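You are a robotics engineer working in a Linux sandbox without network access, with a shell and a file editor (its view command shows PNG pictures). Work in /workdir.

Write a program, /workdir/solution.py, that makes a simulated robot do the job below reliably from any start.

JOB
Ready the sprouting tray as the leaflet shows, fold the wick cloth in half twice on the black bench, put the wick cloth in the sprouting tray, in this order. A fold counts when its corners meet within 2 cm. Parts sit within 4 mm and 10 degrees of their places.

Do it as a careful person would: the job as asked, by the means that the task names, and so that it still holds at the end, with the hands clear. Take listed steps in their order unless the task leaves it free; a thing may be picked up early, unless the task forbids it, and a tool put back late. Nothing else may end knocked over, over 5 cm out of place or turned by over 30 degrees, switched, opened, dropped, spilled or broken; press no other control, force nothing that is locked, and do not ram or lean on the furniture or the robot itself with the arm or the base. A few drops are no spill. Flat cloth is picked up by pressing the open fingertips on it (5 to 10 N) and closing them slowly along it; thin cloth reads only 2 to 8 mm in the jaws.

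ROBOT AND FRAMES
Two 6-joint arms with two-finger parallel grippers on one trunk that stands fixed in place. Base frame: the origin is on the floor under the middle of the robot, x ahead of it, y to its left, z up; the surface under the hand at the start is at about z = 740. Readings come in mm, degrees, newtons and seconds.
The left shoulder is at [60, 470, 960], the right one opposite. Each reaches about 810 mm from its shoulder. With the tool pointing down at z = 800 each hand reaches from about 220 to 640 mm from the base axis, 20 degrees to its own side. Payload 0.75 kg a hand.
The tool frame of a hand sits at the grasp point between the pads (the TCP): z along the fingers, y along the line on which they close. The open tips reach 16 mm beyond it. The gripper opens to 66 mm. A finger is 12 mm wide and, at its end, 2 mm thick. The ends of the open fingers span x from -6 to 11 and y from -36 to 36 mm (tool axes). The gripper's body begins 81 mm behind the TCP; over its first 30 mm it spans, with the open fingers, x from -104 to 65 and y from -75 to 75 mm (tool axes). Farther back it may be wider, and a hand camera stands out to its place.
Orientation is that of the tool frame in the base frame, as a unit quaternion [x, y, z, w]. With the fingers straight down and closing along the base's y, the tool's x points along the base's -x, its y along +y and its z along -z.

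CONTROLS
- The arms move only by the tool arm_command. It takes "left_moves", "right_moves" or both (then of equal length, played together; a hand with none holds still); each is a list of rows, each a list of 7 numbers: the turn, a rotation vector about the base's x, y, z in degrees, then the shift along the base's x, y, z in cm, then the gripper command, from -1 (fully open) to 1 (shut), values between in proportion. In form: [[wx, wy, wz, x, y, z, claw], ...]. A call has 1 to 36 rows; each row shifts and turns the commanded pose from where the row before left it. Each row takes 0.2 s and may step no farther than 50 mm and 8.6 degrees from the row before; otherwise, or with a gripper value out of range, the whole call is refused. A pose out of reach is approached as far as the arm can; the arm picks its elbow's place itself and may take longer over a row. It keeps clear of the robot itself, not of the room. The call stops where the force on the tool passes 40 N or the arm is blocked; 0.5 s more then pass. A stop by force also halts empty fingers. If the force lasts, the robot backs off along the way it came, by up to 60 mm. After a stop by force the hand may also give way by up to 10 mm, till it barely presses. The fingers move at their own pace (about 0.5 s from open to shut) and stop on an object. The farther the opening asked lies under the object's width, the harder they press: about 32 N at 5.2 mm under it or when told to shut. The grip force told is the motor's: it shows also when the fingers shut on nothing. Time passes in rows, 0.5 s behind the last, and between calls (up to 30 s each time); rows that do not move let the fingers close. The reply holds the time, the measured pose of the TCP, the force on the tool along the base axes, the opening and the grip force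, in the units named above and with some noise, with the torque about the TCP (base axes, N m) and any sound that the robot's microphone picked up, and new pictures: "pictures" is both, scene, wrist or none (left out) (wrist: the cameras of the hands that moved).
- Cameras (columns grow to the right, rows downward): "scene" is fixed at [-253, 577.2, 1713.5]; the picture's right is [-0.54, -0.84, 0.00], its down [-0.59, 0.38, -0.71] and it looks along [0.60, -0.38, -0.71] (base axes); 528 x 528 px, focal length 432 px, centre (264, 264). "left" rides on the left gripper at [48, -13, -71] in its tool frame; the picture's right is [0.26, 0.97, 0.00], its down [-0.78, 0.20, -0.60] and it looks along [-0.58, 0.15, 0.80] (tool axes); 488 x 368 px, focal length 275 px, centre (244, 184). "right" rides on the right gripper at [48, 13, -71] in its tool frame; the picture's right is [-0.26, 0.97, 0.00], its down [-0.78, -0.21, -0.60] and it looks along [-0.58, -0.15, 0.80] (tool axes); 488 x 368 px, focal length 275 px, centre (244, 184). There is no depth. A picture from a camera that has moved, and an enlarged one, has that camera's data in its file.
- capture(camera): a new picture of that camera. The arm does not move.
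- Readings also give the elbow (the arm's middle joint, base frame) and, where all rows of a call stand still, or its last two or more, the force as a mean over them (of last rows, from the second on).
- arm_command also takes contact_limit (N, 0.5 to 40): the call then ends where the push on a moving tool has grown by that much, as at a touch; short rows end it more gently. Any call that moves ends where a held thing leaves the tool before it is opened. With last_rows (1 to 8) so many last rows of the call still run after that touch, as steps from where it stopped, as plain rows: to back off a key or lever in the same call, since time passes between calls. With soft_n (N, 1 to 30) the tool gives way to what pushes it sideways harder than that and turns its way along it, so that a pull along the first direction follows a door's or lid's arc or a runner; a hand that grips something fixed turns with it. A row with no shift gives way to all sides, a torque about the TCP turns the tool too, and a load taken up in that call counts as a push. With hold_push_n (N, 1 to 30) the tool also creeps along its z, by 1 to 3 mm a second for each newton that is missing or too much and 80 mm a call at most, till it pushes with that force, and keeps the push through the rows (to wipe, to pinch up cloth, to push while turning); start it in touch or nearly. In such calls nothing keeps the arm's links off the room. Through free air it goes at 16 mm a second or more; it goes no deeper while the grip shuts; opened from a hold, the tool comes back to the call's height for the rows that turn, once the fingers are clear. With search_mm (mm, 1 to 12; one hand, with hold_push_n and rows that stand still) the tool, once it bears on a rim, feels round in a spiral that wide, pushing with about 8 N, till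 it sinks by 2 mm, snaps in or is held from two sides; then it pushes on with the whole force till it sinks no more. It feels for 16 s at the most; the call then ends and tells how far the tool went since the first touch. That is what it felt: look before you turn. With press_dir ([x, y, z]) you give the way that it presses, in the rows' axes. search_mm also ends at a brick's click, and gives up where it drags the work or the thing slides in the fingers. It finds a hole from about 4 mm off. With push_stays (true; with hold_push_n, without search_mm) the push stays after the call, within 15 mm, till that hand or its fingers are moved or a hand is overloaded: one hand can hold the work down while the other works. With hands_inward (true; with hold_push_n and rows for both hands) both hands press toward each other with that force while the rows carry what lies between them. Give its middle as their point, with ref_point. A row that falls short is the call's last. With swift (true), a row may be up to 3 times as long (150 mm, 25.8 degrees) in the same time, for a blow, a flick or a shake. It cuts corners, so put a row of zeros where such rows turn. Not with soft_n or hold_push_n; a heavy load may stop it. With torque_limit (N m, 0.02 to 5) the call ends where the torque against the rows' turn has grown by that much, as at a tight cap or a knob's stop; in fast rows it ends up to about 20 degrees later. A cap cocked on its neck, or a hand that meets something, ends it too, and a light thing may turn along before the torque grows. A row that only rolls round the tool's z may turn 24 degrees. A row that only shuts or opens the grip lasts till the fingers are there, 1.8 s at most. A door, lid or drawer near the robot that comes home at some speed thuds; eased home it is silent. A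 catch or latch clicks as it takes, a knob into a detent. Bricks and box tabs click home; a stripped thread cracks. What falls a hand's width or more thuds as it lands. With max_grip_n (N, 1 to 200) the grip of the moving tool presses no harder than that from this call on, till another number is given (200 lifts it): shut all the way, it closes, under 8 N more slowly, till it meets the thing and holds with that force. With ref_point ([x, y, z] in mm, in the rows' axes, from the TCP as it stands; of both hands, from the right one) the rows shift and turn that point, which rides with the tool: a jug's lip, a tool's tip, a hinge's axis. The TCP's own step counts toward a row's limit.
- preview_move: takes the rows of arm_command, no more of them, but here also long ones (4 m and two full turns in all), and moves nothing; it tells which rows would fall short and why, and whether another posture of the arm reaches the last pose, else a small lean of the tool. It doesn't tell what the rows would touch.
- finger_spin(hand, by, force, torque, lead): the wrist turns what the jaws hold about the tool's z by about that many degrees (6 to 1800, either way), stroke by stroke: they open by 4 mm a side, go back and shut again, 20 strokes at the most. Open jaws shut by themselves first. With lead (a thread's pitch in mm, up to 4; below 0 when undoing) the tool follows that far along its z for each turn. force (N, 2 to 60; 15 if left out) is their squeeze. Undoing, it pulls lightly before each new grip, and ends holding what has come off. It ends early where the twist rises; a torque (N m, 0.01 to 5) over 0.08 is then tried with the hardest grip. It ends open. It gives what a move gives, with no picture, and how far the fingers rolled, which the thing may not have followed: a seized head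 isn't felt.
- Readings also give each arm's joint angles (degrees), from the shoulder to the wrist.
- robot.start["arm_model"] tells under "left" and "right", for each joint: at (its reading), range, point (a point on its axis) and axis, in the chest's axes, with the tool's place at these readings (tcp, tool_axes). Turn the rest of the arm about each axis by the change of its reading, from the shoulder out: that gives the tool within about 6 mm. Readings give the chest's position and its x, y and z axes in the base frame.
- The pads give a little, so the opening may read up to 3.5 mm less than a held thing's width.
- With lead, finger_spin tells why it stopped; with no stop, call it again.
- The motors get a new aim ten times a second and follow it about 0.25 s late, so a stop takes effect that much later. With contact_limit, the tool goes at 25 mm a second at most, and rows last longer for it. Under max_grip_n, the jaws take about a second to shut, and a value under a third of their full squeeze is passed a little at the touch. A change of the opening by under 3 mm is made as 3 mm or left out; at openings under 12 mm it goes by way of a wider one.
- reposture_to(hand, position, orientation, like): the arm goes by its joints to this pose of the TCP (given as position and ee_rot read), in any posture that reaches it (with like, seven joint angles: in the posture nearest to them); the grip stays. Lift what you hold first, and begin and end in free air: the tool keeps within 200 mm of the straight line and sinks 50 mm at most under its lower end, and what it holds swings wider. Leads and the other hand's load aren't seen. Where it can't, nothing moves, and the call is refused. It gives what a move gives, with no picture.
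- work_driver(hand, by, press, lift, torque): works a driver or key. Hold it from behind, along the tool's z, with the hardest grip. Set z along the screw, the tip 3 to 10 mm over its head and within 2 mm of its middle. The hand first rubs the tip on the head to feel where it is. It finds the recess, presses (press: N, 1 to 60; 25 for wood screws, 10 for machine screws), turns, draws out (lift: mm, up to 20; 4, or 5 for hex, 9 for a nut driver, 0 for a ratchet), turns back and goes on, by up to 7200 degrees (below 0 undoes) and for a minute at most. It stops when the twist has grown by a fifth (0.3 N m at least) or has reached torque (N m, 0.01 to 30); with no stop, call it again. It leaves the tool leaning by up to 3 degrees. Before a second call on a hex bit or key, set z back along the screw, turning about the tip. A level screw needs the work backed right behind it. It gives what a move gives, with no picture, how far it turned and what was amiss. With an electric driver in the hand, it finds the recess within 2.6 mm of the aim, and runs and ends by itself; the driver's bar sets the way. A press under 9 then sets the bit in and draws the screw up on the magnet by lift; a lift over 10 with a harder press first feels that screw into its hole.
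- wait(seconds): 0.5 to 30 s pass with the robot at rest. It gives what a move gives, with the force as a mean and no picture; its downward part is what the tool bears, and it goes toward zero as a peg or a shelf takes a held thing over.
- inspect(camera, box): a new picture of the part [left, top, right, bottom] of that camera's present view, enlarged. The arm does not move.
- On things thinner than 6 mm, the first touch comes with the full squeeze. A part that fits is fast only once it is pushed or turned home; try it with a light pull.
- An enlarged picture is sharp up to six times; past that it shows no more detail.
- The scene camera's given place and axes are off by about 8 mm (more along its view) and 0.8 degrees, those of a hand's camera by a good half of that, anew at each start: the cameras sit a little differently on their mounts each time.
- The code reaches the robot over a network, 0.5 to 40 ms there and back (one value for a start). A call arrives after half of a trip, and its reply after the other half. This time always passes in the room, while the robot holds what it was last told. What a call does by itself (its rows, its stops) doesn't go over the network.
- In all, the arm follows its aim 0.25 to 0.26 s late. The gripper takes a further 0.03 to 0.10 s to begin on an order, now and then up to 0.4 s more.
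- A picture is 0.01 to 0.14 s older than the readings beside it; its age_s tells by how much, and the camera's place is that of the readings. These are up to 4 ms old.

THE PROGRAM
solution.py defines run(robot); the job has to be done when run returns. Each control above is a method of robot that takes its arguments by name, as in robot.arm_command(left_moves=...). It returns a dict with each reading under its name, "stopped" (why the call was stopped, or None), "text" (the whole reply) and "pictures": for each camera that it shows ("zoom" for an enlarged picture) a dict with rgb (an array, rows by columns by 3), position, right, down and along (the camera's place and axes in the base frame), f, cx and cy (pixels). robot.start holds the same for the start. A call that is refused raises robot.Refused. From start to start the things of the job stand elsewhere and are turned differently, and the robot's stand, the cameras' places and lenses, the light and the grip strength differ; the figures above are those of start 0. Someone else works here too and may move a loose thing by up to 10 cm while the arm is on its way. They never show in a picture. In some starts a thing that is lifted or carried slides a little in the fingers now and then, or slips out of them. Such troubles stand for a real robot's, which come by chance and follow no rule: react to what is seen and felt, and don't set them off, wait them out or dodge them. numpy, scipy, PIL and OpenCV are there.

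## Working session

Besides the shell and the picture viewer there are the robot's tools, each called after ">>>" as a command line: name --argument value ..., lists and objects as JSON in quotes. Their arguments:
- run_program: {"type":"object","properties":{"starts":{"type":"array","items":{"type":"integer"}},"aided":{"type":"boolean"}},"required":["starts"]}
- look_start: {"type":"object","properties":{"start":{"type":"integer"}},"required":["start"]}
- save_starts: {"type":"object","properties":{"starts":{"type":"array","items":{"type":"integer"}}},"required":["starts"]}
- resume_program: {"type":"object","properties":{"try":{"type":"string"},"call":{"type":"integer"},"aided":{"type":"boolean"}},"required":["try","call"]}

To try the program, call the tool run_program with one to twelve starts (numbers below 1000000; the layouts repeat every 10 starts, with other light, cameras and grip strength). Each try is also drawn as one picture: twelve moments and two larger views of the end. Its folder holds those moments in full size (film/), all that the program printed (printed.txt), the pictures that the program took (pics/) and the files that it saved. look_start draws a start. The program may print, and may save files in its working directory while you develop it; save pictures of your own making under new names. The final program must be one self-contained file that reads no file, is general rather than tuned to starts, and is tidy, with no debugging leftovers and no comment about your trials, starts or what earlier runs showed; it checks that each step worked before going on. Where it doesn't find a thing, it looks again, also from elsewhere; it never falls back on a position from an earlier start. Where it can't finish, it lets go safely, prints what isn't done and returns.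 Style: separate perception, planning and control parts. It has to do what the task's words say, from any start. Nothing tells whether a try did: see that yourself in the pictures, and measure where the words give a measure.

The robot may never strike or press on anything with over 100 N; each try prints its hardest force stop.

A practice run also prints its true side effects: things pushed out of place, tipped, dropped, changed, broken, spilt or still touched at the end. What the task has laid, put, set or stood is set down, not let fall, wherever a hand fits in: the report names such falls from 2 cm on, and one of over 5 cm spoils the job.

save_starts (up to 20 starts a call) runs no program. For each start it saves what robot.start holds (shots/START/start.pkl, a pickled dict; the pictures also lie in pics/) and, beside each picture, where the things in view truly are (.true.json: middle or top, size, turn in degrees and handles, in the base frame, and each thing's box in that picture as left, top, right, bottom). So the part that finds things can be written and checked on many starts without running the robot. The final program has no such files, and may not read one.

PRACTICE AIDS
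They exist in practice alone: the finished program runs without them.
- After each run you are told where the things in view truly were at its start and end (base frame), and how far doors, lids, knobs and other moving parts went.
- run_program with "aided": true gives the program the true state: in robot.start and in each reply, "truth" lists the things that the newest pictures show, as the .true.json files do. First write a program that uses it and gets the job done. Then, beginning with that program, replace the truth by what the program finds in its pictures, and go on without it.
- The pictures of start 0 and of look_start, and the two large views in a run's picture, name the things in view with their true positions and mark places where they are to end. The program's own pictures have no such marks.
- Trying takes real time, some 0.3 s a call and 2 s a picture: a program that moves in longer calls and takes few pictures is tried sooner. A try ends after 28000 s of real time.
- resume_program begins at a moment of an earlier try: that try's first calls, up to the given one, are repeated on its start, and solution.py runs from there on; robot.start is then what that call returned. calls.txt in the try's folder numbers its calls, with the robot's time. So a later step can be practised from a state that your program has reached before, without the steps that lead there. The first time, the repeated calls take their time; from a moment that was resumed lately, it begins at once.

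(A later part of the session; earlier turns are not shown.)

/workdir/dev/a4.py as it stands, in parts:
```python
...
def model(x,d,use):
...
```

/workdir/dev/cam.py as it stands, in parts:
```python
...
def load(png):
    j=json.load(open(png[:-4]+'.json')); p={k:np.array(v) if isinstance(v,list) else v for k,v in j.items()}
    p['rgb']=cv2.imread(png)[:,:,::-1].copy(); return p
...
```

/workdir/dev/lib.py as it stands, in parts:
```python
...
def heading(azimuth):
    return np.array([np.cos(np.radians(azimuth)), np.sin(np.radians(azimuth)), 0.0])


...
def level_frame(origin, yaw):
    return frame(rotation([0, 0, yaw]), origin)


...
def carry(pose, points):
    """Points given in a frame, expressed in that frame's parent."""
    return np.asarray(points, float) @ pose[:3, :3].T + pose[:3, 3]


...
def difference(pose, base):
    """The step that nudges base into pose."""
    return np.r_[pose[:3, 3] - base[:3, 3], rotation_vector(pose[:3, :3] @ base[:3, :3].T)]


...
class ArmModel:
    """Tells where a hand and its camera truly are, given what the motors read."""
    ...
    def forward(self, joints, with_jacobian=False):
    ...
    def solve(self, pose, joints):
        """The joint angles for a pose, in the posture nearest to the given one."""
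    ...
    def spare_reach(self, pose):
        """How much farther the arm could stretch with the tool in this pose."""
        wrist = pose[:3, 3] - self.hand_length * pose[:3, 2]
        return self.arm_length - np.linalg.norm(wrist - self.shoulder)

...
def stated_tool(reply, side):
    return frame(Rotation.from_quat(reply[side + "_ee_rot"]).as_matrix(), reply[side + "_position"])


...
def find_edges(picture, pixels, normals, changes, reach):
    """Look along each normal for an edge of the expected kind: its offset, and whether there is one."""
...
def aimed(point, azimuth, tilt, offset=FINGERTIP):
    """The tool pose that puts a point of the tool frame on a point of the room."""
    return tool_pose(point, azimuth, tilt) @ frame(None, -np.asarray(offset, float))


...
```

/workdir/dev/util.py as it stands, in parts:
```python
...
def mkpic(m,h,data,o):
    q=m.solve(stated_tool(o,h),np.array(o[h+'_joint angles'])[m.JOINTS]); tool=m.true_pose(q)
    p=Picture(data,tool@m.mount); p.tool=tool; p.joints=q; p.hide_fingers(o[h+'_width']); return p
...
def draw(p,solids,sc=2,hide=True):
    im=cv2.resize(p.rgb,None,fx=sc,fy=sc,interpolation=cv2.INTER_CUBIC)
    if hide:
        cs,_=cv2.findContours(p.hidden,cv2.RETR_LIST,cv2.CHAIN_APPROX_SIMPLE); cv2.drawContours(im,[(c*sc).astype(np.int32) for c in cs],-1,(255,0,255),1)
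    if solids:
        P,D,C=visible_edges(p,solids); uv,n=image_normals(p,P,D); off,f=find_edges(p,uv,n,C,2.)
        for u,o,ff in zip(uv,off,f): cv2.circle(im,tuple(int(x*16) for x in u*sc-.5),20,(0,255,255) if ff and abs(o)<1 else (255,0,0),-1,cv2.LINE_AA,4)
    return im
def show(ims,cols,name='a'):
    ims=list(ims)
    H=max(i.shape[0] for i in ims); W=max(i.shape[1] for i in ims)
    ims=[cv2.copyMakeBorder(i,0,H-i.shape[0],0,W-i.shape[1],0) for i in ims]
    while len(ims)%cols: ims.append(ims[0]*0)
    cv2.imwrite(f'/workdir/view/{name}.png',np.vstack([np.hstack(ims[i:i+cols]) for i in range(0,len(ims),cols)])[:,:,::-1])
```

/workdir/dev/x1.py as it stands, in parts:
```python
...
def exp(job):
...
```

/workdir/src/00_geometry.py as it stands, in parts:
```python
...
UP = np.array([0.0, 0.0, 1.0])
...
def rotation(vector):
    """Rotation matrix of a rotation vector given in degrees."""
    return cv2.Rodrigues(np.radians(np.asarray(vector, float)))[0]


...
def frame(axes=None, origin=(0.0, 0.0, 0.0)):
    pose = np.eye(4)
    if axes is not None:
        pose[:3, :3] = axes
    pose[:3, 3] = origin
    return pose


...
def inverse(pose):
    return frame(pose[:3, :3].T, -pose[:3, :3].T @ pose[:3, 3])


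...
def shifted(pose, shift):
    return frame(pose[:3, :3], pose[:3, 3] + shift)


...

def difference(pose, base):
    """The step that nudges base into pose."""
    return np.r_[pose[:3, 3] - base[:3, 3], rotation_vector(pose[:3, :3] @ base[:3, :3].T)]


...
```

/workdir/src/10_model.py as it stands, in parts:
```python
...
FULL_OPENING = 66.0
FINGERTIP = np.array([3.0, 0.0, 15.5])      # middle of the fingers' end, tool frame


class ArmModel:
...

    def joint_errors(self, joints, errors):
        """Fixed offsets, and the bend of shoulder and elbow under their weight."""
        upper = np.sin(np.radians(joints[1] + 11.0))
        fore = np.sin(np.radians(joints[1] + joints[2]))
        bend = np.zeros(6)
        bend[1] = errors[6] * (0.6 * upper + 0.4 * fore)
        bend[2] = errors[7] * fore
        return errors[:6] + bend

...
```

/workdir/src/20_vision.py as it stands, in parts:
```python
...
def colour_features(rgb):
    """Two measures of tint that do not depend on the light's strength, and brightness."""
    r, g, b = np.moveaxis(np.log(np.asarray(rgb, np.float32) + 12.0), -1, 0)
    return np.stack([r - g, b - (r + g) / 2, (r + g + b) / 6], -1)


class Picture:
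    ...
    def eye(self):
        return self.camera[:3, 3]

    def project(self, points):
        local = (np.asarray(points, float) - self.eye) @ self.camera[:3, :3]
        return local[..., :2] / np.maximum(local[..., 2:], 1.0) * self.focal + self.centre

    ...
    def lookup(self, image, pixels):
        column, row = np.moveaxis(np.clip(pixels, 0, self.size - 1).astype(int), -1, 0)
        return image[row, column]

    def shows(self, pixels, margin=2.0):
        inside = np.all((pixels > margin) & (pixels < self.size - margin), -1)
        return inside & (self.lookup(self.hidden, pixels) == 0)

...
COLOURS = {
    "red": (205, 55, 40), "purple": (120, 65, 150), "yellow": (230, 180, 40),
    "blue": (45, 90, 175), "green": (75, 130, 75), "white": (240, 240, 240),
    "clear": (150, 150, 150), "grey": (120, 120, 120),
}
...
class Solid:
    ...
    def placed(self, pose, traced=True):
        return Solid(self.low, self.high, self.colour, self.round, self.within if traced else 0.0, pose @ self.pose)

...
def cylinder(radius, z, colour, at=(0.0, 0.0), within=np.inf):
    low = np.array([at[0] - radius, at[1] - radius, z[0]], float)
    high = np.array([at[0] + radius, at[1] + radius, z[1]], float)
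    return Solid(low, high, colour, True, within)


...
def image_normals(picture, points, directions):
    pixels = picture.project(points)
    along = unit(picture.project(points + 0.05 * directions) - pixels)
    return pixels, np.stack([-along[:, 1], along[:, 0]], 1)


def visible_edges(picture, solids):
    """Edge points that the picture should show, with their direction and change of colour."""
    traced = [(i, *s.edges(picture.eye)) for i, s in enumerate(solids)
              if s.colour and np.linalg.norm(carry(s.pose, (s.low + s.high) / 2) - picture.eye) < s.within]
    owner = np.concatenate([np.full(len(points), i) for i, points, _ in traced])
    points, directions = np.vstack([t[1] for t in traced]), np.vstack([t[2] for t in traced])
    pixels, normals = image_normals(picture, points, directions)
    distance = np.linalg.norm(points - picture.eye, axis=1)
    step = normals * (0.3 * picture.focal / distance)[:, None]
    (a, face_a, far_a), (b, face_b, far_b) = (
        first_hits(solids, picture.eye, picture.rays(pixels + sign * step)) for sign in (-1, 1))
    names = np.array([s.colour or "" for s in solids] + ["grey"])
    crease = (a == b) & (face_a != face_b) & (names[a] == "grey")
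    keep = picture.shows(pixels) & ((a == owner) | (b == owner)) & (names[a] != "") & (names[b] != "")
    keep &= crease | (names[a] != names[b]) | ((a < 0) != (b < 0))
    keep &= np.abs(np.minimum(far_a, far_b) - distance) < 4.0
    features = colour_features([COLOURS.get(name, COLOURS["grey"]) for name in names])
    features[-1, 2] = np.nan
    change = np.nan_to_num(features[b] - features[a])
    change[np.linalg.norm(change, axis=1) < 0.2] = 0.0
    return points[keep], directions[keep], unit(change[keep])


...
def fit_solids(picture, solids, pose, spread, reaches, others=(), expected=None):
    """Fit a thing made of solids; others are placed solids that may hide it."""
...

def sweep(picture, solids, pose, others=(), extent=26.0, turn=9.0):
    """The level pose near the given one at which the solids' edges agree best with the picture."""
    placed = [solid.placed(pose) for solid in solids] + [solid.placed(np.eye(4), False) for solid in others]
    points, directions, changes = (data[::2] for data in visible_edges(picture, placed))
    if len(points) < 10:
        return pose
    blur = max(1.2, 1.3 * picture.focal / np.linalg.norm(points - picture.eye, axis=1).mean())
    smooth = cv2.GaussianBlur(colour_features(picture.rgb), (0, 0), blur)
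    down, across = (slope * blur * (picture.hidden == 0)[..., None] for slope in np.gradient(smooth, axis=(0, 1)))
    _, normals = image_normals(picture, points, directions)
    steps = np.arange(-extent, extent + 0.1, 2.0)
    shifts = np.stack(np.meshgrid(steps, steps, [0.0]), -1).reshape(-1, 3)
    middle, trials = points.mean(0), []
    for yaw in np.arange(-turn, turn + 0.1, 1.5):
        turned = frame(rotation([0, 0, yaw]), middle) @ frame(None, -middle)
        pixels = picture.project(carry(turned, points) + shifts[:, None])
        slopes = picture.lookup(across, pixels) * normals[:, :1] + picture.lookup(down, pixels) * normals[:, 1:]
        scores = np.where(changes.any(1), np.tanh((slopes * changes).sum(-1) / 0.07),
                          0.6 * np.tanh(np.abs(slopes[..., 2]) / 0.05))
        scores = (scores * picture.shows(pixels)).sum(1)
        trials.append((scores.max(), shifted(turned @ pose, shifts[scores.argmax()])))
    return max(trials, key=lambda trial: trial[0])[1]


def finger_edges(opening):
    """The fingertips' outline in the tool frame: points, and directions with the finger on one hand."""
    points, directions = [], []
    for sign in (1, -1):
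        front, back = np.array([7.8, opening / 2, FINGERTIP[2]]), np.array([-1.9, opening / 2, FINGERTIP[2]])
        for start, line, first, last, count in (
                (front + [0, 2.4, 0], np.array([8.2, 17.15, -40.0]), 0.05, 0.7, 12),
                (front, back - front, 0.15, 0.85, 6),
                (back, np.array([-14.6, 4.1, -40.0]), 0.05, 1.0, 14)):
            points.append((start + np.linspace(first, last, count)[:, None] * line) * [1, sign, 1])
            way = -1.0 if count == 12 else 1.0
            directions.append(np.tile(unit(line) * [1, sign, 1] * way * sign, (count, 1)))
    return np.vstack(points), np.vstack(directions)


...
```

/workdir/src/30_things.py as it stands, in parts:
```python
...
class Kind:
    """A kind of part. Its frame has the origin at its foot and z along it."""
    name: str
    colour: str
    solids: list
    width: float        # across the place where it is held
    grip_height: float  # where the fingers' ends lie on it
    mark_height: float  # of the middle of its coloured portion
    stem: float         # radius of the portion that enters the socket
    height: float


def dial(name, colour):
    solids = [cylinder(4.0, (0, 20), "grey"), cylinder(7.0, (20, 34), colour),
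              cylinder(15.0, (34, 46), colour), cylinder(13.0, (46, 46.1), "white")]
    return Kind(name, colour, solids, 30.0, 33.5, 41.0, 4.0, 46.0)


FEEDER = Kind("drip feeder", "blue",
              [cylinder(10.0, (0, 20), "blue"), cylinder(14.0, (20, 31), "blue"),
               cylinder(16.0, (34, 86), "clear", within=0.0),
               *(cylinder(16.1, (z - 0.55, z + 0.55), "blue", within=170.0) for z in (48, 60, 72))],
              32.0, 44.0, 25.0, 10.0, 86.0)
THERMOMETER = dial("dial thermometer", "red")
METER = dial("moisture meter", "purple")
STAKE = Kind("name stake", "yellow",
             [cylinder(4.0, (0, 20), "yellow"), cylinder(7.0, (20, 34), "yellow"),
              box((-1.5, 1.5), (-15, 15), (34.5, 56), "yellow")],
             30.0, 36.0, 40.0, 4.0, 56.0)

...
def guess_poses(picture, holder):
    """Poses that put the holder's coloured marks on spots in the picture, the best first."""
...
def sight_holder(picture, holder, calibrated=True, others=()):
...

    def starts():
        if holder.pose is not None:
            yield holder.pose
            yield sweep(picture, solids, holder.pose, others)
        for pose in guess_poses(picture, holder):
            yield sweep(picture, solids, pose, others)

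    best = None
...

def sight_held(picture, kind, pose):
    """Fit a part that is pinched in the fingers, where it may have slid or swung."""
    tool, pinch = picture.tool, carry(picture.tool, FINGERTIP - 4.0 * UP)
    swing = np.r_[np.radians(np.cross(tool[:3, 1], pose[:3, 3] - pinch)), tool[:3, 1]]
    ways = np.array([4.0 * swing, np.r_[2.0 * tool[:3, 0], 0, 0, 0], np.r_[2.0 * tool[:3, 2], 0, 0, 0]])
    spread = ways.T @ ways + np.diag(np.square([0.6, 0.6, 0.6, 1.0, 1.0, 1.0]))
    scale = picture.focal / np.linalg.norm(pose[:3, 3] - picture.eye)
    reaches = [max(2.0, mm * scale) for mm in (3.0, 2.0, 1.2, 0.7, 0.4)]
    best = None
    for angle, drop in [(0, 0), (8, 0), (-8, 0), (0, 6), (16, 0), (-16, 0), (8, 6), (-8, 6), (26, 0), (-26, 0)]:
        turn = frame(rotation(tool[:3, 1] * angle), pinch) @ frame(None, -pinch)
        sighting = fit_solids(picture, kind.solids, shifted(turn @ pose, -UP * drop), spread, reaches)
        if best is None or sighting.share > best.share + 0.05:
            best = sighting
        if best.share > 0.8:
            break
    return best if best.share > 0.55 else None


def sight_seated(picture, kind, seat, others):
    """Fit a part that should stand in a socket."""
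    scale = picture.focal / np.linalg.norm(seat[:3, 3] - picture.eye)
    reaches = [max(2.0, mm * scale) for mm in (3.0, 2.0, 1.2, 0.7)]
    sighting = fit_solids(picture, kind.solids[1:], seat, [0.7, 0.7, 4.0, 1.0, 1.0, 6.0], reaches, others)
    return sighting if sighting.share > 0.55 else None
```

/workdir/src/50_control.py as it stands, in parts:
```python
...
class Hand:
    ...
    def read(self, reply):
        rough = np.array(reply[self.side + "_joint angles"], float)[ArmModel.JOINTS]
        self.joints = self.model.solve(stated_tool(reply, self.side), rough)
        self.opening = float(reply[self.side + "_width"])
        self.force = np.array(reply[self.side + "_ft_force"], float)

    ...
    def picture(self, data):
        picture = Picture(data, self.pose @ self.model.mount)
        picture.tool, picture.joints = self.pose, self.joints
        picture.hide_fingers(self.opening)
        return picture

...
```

View /workdir/view/a.png

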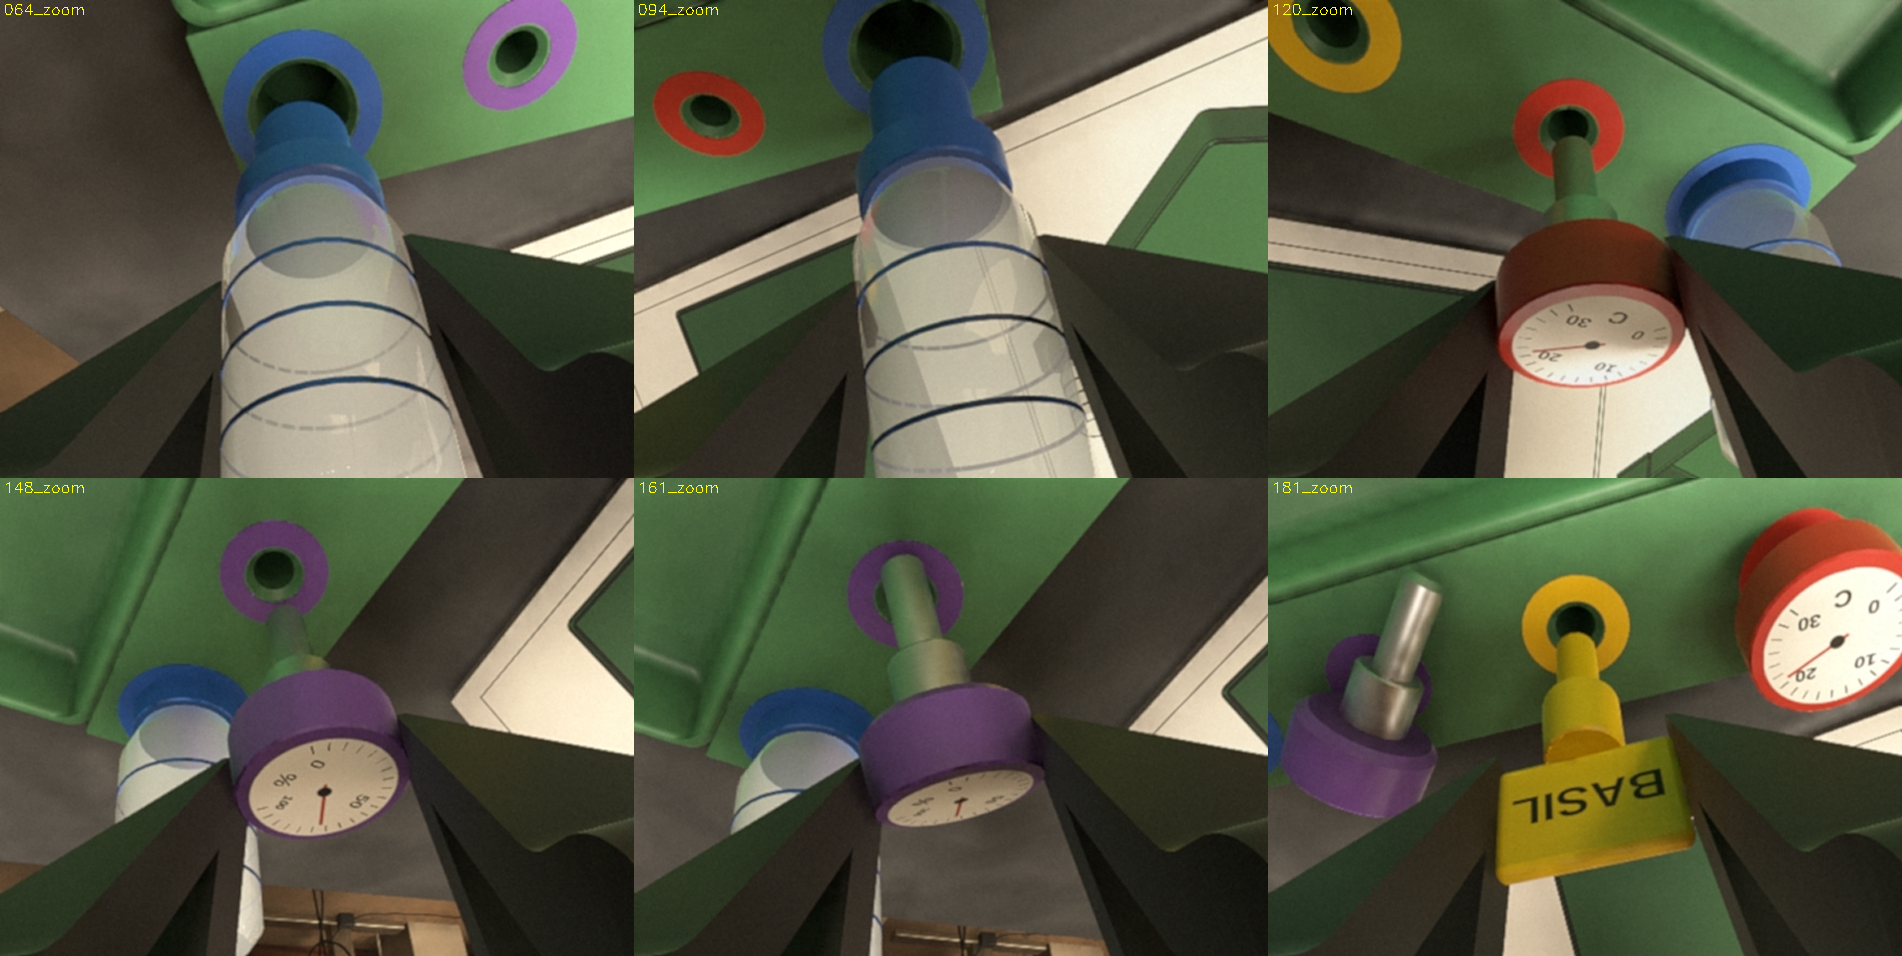

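```bash
cd /workdir/dev && cat > a10.py <<'E'
from util import *
import json,glob
L=pickle.load(open('/workdir/runs/011_start2/log.pkl','rb')); st=L[0][2]
for h in('left','right'):
    m=ArmModel(st,h); D=[];Q=[]
    for n,k,o in L:
        if h+'_position' in o:
            raw=np.array(o[h+'_joint angles'])[m.JOINTS]; D.append(difference(stated_tool(o,h),m.forward(raw))); Q.append(m.solve(stated_tool(o,h),raw)-raw)
    print(h,np.mean(D,0),np.std(D,0),np.mean(Q,0),np.std(Q,0))
m=ArmModel(st,'right')
for s in range(10):
    T=json.load(open(f'/workdir/shots/{s}/pics/000_right.true.json')); T=T if isinstance(T,list) else T['things']
    tr=[t for t in T if t['name']=='sprouting tray' and 'top' in t]
    if not tr:
        T=json.load(open(f'/workdir/shots/{s}/pics/000_scene.true.json')); T=T if isinstance(T,list) else T['things']; tr=[t for t in T if t['name']=='sprouting tray' and 'top' in t]
    t=tr[0]; yaw=t['yaw']+90; P=level_frame([*(np.array(t['top'])+131.5*heading(yaw))[:2],740],yaw)
    out=[]
    for y,turn,z in((92,0,50),(46,42,36),(0,0,40),(-46,-42,36),(-92,0,50)):
        out.append([int(m.spare_reach(aimed(carry(P,[0,y,z+10]),yaw+turn,tilt))) for tilt in(24,32)])
    print(s,P[:2,3],yaw,out)
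E
python3 a10.py
```

```text
left [-0.08 -0.07  0.06 -0.02 -0.02  0.01] [0.15 0.19 0.24 0.05 0.05 0.06] [ 0.01 -0.03  0.02  0.01 -0.02  0.02] [0.03 0.04 0.06 0.05 0.07 0.06]
right [-0.1  -0.03  0.02 -0.01  0.01  0.01] [0.23 0.3  0.36 0.05 0.07 0.06] [ 0.01 -0.02  0.03 -0.02 -0.    0.01] [0.03 0.06 0.11 0.07 0.11 0.09]
0 [ 607.52 -361.97] 7.0 [[114, 140], [110, 131], [131, 158], [109, 127], [129, 157]]
1 [ 642.75 -385.55] 17.0 [[107, 134], [76, 92], [99, 126], [80, 103], [75, 101]]
2 [ 614.08 -426.09] -11.0 [[93, 117], [113, 137], [130, 156], [106, 119], [150, 177]]
3 [ 597.32 -388.12] 3.0 [[125, 151], [125, 147], [145, 173], [123, 140], [146, 174]]
4 [ 622.48 -421.29] -1.0 [[104, 130], [104, 126], [124, 151], [102, 119], [126, 153]]
5 [ 642.57 -405.02] 20.0 [[117, 144], [77, 91], [100, 127], [82, 106], [67, 92]]
6 [ 639.08 -361.91] 11.0 [[92, 119], [79, 98], [100, 128], [79, 99], [91, 118]]
7 [ 675.   -379.54] 5.0 [[53, 80], [47, 68], [68, 95], [45, 64], [65, 93]]
8 [ 567.63 -382.66] 12.0 [[168, 195], [152, 171], [174, 202], [153, 173], [160, 186]]
9 [ 595.77 -365.87] 21.0 [[151, 179], [119, 134], [142, 169], [123, 146], [114, 140]]
```

```bash
cd /workdir && python3 - <<'E'
s=open('src/20_vision.py').read()
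a=s.index('def sweep('); b=s.index('def finger_edges')
s=s[:a]+'''def sweep(picture, solids, poses, shifts, step, others=()):
    """Of all these poses, each moved by all these shifts, the one whose edges agree best with the picture."""
    blur = max(1.2, 0.65 * step * picture.focal / np.linalg.norm(poses[0][:3, 3] - picture.eye))
    smooth = cv2.GaussianBlur(colour_features(picture.rgb), (0, 0), blur)
    down, across = (slope * blur for slope in np.gradient(smooth, axis=(0, 1)))
    others = [solid.placed(np.eye(4), traced=False) for solid in others]
    best = (-np.inf, poses[0])
    for pose in poses:
        edges = visible_edges(picture, [solid.placed(pose) for solid in solids] + others)
        points, directions, changes = (data[::1 + len(data) // 150] for data in edges)
        _, normals = image_normals(picture, points, directions)
        pixels = picture.project(points + shifts[:, None])
        slopes = picture.lookup(across, pixels) * normals[:, :1] + picture.lookup(down, pixels) * normals[:, 1:]
        scores = np.where(changes.any(1), np.tanh((slopes * changes).sum(-1) / 0.07),
                          0.6 * np.tanh(np.abs(slopes[..., 2]) / 0.05))
        scores = (scores * picture.shows(pixels)).sum(1) * len(edges[0]) / max(len(points), 1)
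        if scores.max() > best[0]:
            best = (scores.max(), shifted(pose, shifts[scores.argmax()]))
    return best[1]


def grid(first, second, step):
    """Shifts a step apart that fill the parallelogram spanned by two vectors, either way."""
    a, b = (np.linspace(-1, 1, 2 * int(np.linalg.norm(v) / step) + 1)[:, None] * v for v in (first, second))
    return (a[:, None] + b).reshape(-1, 3)


'''+s[b:]
s=s.replace('''"clear": (150, 150, 150), "grey": (120, 120, 120),''','''"clear": (150, 150, 150), "grey": (120, 120, 120), "metal": (np.nan, np.nan, np.nan),''')
s=s.replace('features = colour_features([COLOURS.get(name, COLOURS["grey"]) for name in names])','features = colour_features([COLOURS[name or "grey"] for name in names])')
open('src/20_vision.py','w').write(s)

s=open('src/00_geometry.py').read()
s=s.replace('''def difference(pose''','''def turned(pose, vector, pivot):
    turn = rotation(vector)
    return frame(turn, pivot - turn @ pivot) @ pose


def difference(pose''')
open('src/00_geometry.py','w').write(s)

s=open('src/10_model.py').read()
s=s.replace('''fingers' end, tool frame
''','''fingers' end, tool frame
PAD = np.array([2.0, 0.0, 5.0])             # where the pads bear on a part
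''')
s=s.replace('''    def joint_errors(self''','''    def refined(self, joints, pose):
        """Joint angles that agree best with their own rounded readings and with the tool's."""
        now, jacobian = self.forward(joints, True)
        weights = np.array([0.5, 0.5, 0.5, 0.7, 0.7, 0.7])
        jacobian = jacobian * weights[:, None]
        return joints + np.linalg.solve(jacobian.T @ jacobian + np.eye(6), jacobian.T @ (difference(pose, now) * weights))

    def joint_errors(self''')
open('src/10_model.py','w').write(s)

s=open('src/30_things.py').read()
s=s.replace('cylinder(4.0, (0, 20), "grey"), cylinder(7.0, (20, 34), colour)','cylinder(4.0, (0, 20), "metal"), cylinder(7.0, (20, 34), "metal")')
s=s.replace("grip_height: float  # where the fingers' ends lie on it","grip_height: float  # where the pads bear on it")
s=s.replace('30.0, 33.5, 41.0, 4.0, 46.0)','30.0, 40.0, 41.0, 4.0, 46.0)').replace('32.0, 44.0, 25.0, 10.0, 86.0','32.0, 54.0, 25.0, 10.0, 86.0').replace('30.0, 36.0, 40.0, 4.0, 56.0','30.0, 44.0, 40.0, 4.0, 56.0')
s=s.replace('''    def starts():
        if holder.pose is not None:
            yield holder.pose
            yield sweep(picture, solids, holder.pose, others)
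        for pose in guess_poses(picture, holder):
            yield sweep(picture, solids, pose, others)
''','''    def swept(pose):
        poses = [pose @ level_frame([0, 0, 0], yaw) for yaw in np.arange(-9, 9.1, 1.5)]
        return sweep(picture, solids, poses, grid(26 * heading(0), 26 * heading(90), 2.0), 2.0, others)

    def starts():
        if holder.pose is not None:
            yield holder.pose
            yield swept(holder.pose)
        yield from map(swept, guess_poses(picture, holder))
''')
a=s.index('def sight_held'); b=s.index('def sight_seated')
s=s[:a]+'''def sight_held(picture, kind, pose):
    """Fit a part that is pinched in the fingers, where it may have slid or swung."""
    (across, closing, along), pinch = picture.tool[:3, :3].T, carry(picture.tool, PAD)
    swing = np.r_[np.radians(np.cross(closing, pose[:3, 3] - pinch)), closing]
    ways = np.array([3.0 * swing, np.r_[2.0 * across, 0, 0, 0], np.r_[2.0 * along, 0, 0, 0]])
    spread = ways.T @ ways + np.diag(np.square([0.6, 0.6, 0.6, 1.0, 1.0, 1.0]))
    scale = picture.focal / np.linalg.norm(pose[:3, 3] - picture.eye)
    reaches = [max(2.0, mm * scale) for mm in (2.0, 1.5, 1.0, 0.7, 0.4)]
    best = fit_solids(picture, kind.solids, pose, spread, reaches)
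    if best.share < 0.8:
        poses = [turned(pose, closing * angle, pinch) for angle in np.arange(-36, 37, 3)]
        start = sweep(picture, kind.solids, poses, grid(10 * across, 16 * along, 1.0), 1.0)
        best = max(best, fit_solids(picture, kind.solids, start, spread, reaches), key=lambda s: s.share)
    return best if best.share > 0.5 else None


'''+s[b:]
open('src/30_things.py','w').write(s)
s=open('src/50_control.py').read()
s=s.replace('''self.model.solve(stated_tool(reply, self.side), rough)''','''self.model.refined(rough, stated_tool(reply, self.side))''')
open('src/50_control.py','w').write(s)
E
dev/build.sh; cd dev; cat >> util.py <<'E'
def calls(run):
    L=pickle.load(open(f'/workdir/runs/{run}/log.pkl','rb')); last={}; out=[]
    for n,k,o in L:
        last.update(o); out.append((n,k,dict(last),o.get('pictures',{})))
    return out
def ck_models(run,name='survey'):
    first,base,saved=pickle.load(open(f'/workdir/runs/{run}/ck_{name}.pkl','rb')); M={}
    for h in('left','right'):
        M[h]=ArmModel(first,h); d=saved['body']['hands'][h]['model']; M[h].errors=d['errors']; M[h].mount=d['mount']
    return M,saved
def pic_at(C,M,i):
    n,k,o,ps=C[i]; h=k['camera']; return mkpic(M[h],h,list(ps.values())[0],o)
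E
cat > a7.py <<'E'
from util import *
C=calls('011_start2'); M,saved=ck_models('011_start2')
ims=[]
for kind,turn,tilt,z,idx in((FEEDER,0,16,44,(49,51,74,76)),(THERMOMETER,42,24,33.5,(97,99)),(METER,-42,24,33.5,(121,123,135)),(STAKE,0,16,36,(151,153))):
    held=inverse(aimed(UP*z,turn,tilt))
    for i in idx:
        p=pic_at(C,M,i)
        t=time.time(); s=sight_held(p,kind,p.tool@held)
        print(i, None if s is None else (difference(inverse(p.tool)@s.pose,held),s.matched,round(s.share,2),np.sqrt(np.diag(s.covariance))[:3]),round(time.time()-t,2))
        pose=s.pose if s else p.tool@held
        if p.focal>300: ims.append(draw(p,[x.placed(pose) for x in kind.solids],1.3 if 0 else 1,False)[:,60:430])
show([cv2.resize(i,None,fx=1.5,fy=1.5) for i in ims],3)
E
python3 a7.py
```

```text
49 (array([ 1.5 , -0.05, -5.13,  0.15,  2.54, -0.05]), 73, 0.86, array([0.22, 0.13, 0.52])) 1.16
51 (array([ 1.53, -0.11, -5.18,  0.2 ,  2.55, -0.06]), 78, 0.93, array([0.16, 0.09, 0.36])) 1.02
74 (array([10.47, -1.06, -6.21,  1.25, 13.68, -0.52]), 70, 0.71, array([0.28, 0.13, 0.44])) 1.03
76 (array([10.73, -1.02, -5.53,  1.06, 14.34, -0.45]), 68, 0.69, array([0.15, 0.1 , 0.25])) 1.05
97 (array([ 0.47,  0.44,  0.21, -1.2 ,  0.67,  0.55]), 64, 0.74, array([0.26, 0.14, 0.27])) 0.78
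99 (array([ 0.33,  0.49,  0.73, -0.99, -0.2 ,  0.44]), 63, 0.72, array([0.16, 0.09, 0.15])) 0.97
121 None 0.86
123 None 0.87
135 None 1.0
151 (array([ 0.04,  0.04, -2.35, -0.17, -0.56,  0.19]), 51, 0.94, array([0.41, 0.2 , 0.82])) 0.05
153 (array([ 0.18,  0.27, -3.5 , -0.22, -1.54,  0.1 ]), 42, 0.81, array([0.2 , 0.13, 0.42])) 0.06
```

View /workdir/view/a.png

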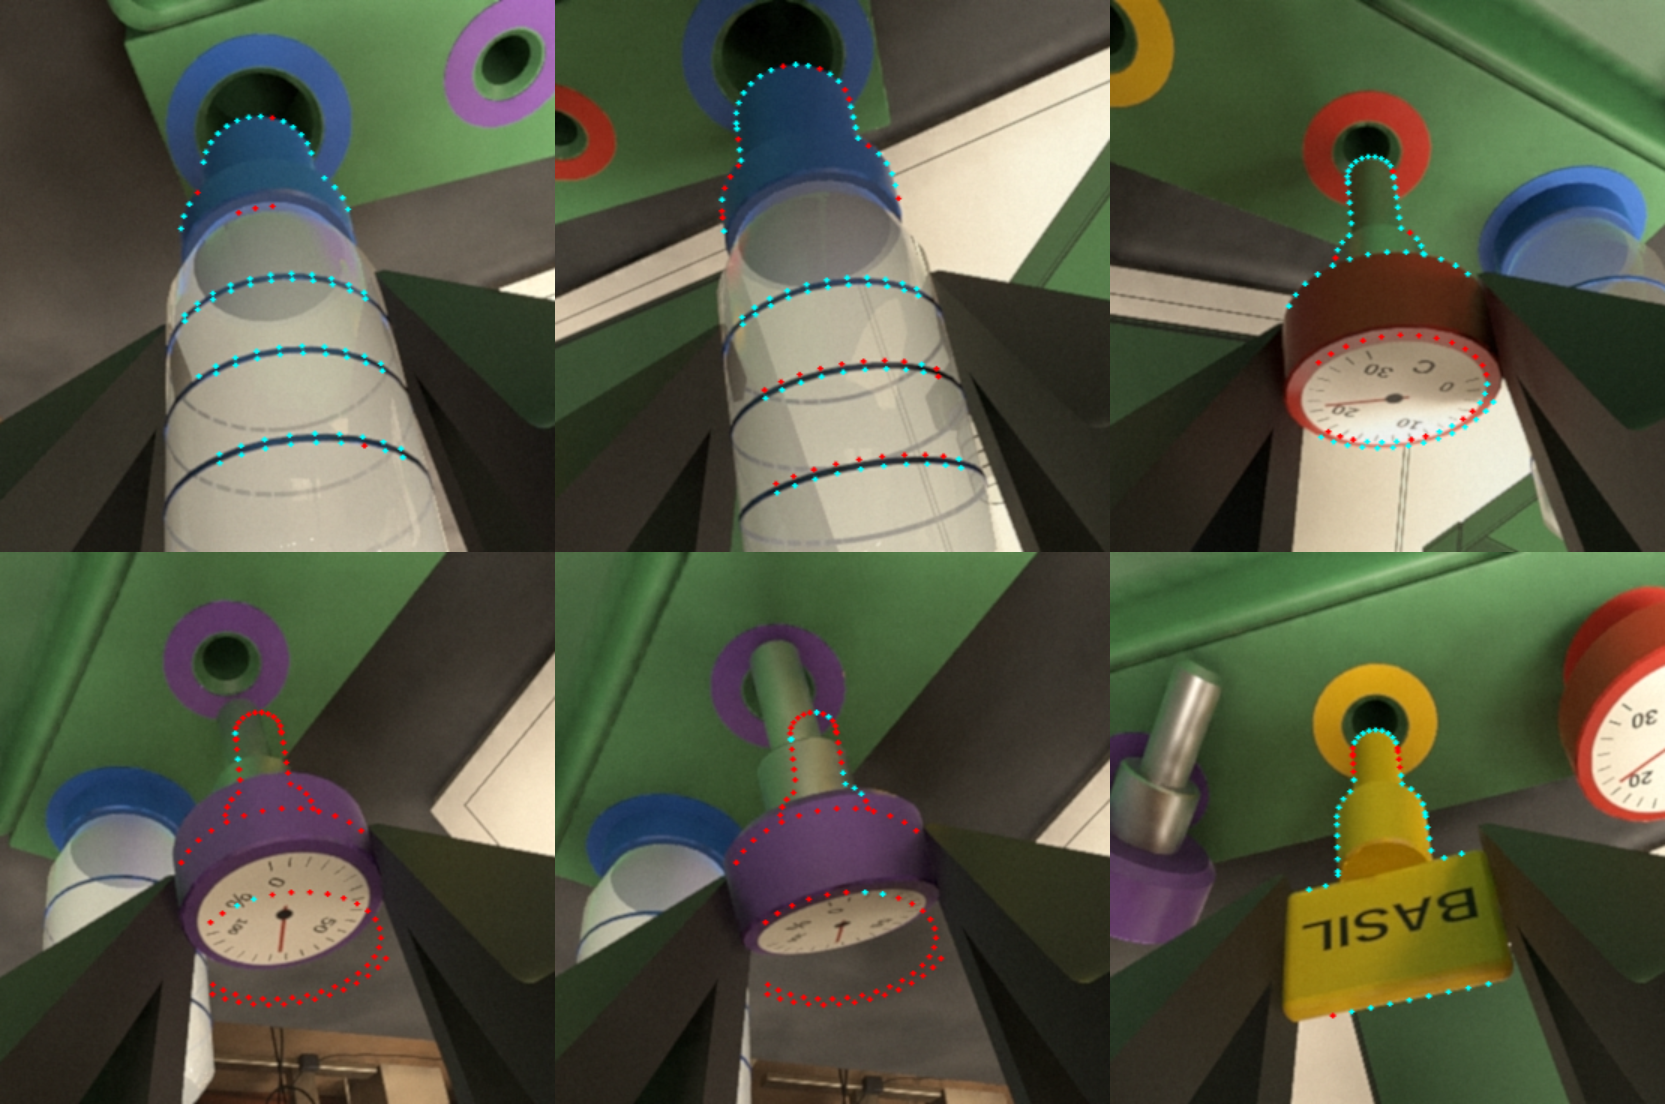

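```bash
cd /workdir/dev; cat > dims4.py <<'E'
from util import *
import lib
C=calls('011_start2'); M,saved=ck_models('011_start2')
D=dict(sr=4,nr=7,r=15,z0=34,z1=46,fr=13,fz=46.1)
def solids(D,c): return [cylinder(D['sr'], (0, 20), "metal"), cylinder(D['nr'], (20, D['z0']), "metal"),cylinder(D['r'], (D['z0'], D['z1']), c), cylinder(D['fr'], (D['z1'], D['z1']+.1), "white")]
pics=[]
for kind,turn,tilt,z,idx in((THERMOMETER,42,24,33.5,(97,99)),(METER,-42,24,33.5,(121,123,135))):
    held=inverse(aimed(UP*z,turn,tilt))
    for i in idx:
        p=pic_at(C,M,i); pose=p.tool@held
        (across, closing, along), pinch = p.tool[:3, :3].T, carry(p.tool, PAD)
        poses = [turned(pose, closing * angle, pinch) for angle in np.arange(-36, 37, 3)]
        start = sweep(p, kind.solids, poses, grid(10 * across, 16 * along, 1.0), 1.0)
        sc=p.focal/100
        s=fit_solids(p,kind.solids,start,[3,3,3,5,5,5],[max(2,sc*m) for m in(2,1.5,1,.7)])
        print(i,difference(inverse(p.tool)@start,held),difference(inverse(p.tool)@s.pose,held),s.share)
        pics.append([p,s.pose,kind.colour])
def cost(D):
    c=0
    for q in pics:
        p,pose,col=q; sc=p.focal/100
        pose=fit_solids(p,solids(D,col),pose,[3,3,3,5,5,5],[max(2,sc*m) for m in(1,.7)]).pose
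        P,Dr,Cc=visible_edges(p,[s.placed(pose) for s in solids(D,col)])
        uv,nr=image_normals(p,P,Dr); off,f=find_edges(p,uv,nr,Cc,max(2.,1.*sc))
        c+=(f*np.exp(-.5*(off/(.25*sc))**2)).mean()
    return c/len(pics)
for it in range(3):
    for k in ('z1','fr','z0','nr','sr'):
        steps=[-1,-.5,-.25,0,.25,.5,1]
        sc=[cost({**D,k:D[k]+s}) for s in steps]; D[k]+=steps[int(np.argmax(sc))]
    print(D,cost(D))
ims=[]
for p,pose,col in pics:
    sc=p.focal/100; s=fit_solids(p,solids(D,col),pose,[3,3,3,5,5,5],[max(2,sc*m) for m in(1,.7)]); print(s.share,carry(inverse(p.tool)@s.pose,[0,0,40]))
    if p.focal>300: ims.append(draw(p,[x.placed(s.pose) for x in solids(D,col)],2,False)[:,200:800])
show(ims,3)
E
python3 dims4.py
```

```text
97 [-3.38  0.    2.3   0.   -6.    0.  ] [-2.21 -0.08  2.07 -0.17 -3.83  0.06] 0.5783132530120482
99 [-0. -0.  1.  0. -0.  0.] [ 0.38  0.54  0.47 -1.13 -0.24  0.49] 0.8023255813953488
121 [ 3. -0.  5.  0. -0. -0.] [ 2.08 -2.71  7.09  2.89  0.25 -1.28] 0.6263736263736264
123 [ 5.13 -0.    4.18  0.    3.    0.  ] [ 2.81 -2.    6.5   2.04  0.63 -0.94] 0.5913978494623656
135 [14.76 -0.   -2.97  0.   21.    0.  ] [15.52 -1.58 -4.9   1.45 20.61 -0.86] 0.5242718446601942
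{'sr': 4, 'nr': 7, 'r': 15, 'z0': 33.75, 'z1': 47, 'fr': 13, 'fz': 46.1} 0.7073510625145534
{'sr': 4, 'nr': 7, 'r': 15, 'z0': 33.75, 'z1': 47, 'fr': 13, 'fz': 46.1} 0.7073510625145534
{'sr': 4, 'nr': 7, 'r': 15, 'z0': 33.75, 'z1': 47, 'fr': 13, 'fz': 46.1} 0.7073510625145534
0.8837209302325582 [ 0.12 -0.48 11.63]
0.9545454545454546 [-0.02 -0.49 12.34]
0.7692307692307693 [ 1.68 -0.65 19.25]
0.7340425531914894 [ 2.   -0.53 18.9 ]
0.47115384615384615 [ 3.47 -0.69 15.08]
```

View /workdir/view/a.png

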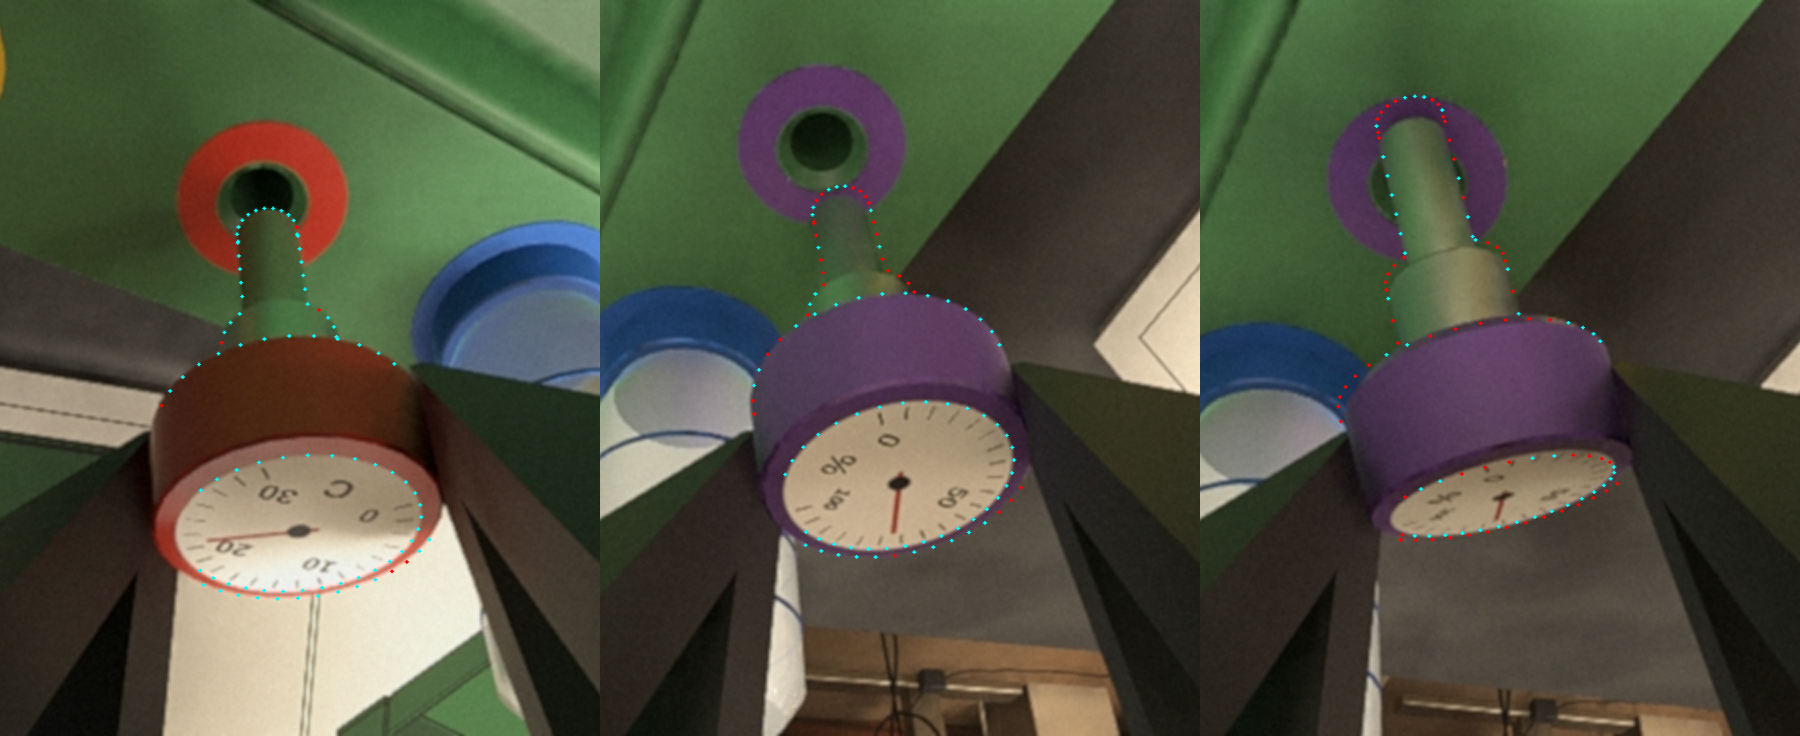

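```bash
cd /workdir/dev; sed -i "s/cylinder(D\['fr'\], (D\['z1'\], D\['z1'\]+.1), \"white\")/cylinder(D['fr'], (D['fz']-.1, D['fz']), \"white\")/; s/for k in ('z1','fr','z0','nr','sr')/for k in ('fz','fr','z0','z1','r','nr','sr')/; s/fz=46.1/fz=46.6/" dims4.py; sed -i 's/^    return c\/len(pics)/        q2.append(pose)\n    return c\/len(pics)/; s/^def cost(D):/q2=[]\ndef cost(D):/; s/^    print(D,cost(D))/    print(D,cost(D))\n    for q,ps in zip(pics,q2[-len(pics):]): q[1]=ps/' dims4.py; python3 dims4.py
```

```text
97 [-3.38  0.    2.3   0.   -6.    0.  ] [-2.21 -0.08  2.07 -0.17 -3.83  0.06] 0.5783132530120482
99 [-0. -0.  1.  0. -0.  0.] [ 0.38  0.54  0.47 -1.13 -0.24  0.49] 0.8023255813953488
121 [ 3. -0.  5.  0. -0. -0.] [ 2.08 -2.71  7.09  2.89  0.25 -1.28] 0.6263736263736264
123 [ 5.13 -0.    4.18  0.    3.    0.  ] [ 2.81 -2.    6.5   2.04  0.63 -0.94] 0.5913978494623656
135 [14.76 -0.   -2.97  0.   21.    0.  ] [15.52 -1.58 -4.9   1.45 20.61 -0.86] 0.5242718446601942
{'sr': 4, 'nr': 7, 'r': 15, 'z0': 34.25, 'z1': 46.5, 'fr': 12.75, 'fz': 47.1} 0.7453198775039285
{'sr': 4, 'nr': 7, 'r': 15, 'z0': 34.0, 'z1': 46.5, 'fr': 12.75, 'fz': 47.1} 0.7654555051662452
{'sr': 4, 'nr': 7, 'r': 15, 'z0': 34.0, 'z1': 46.5, 'fr': 12.75, 'fz': 47.1} 0.7849975933177005
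0.8735632183908046 [ 0.55 -0.32 11.03]
0.9659090909090909 [ 0.45 -0.34 11.44]
0.8152173913043478 [ 2.19 -0.5  18.23]
0.8586956521739131 [ 2.01 -0.58 18.67]
0.6210526315789474 [ 3.95 -0.29 14.51]
```

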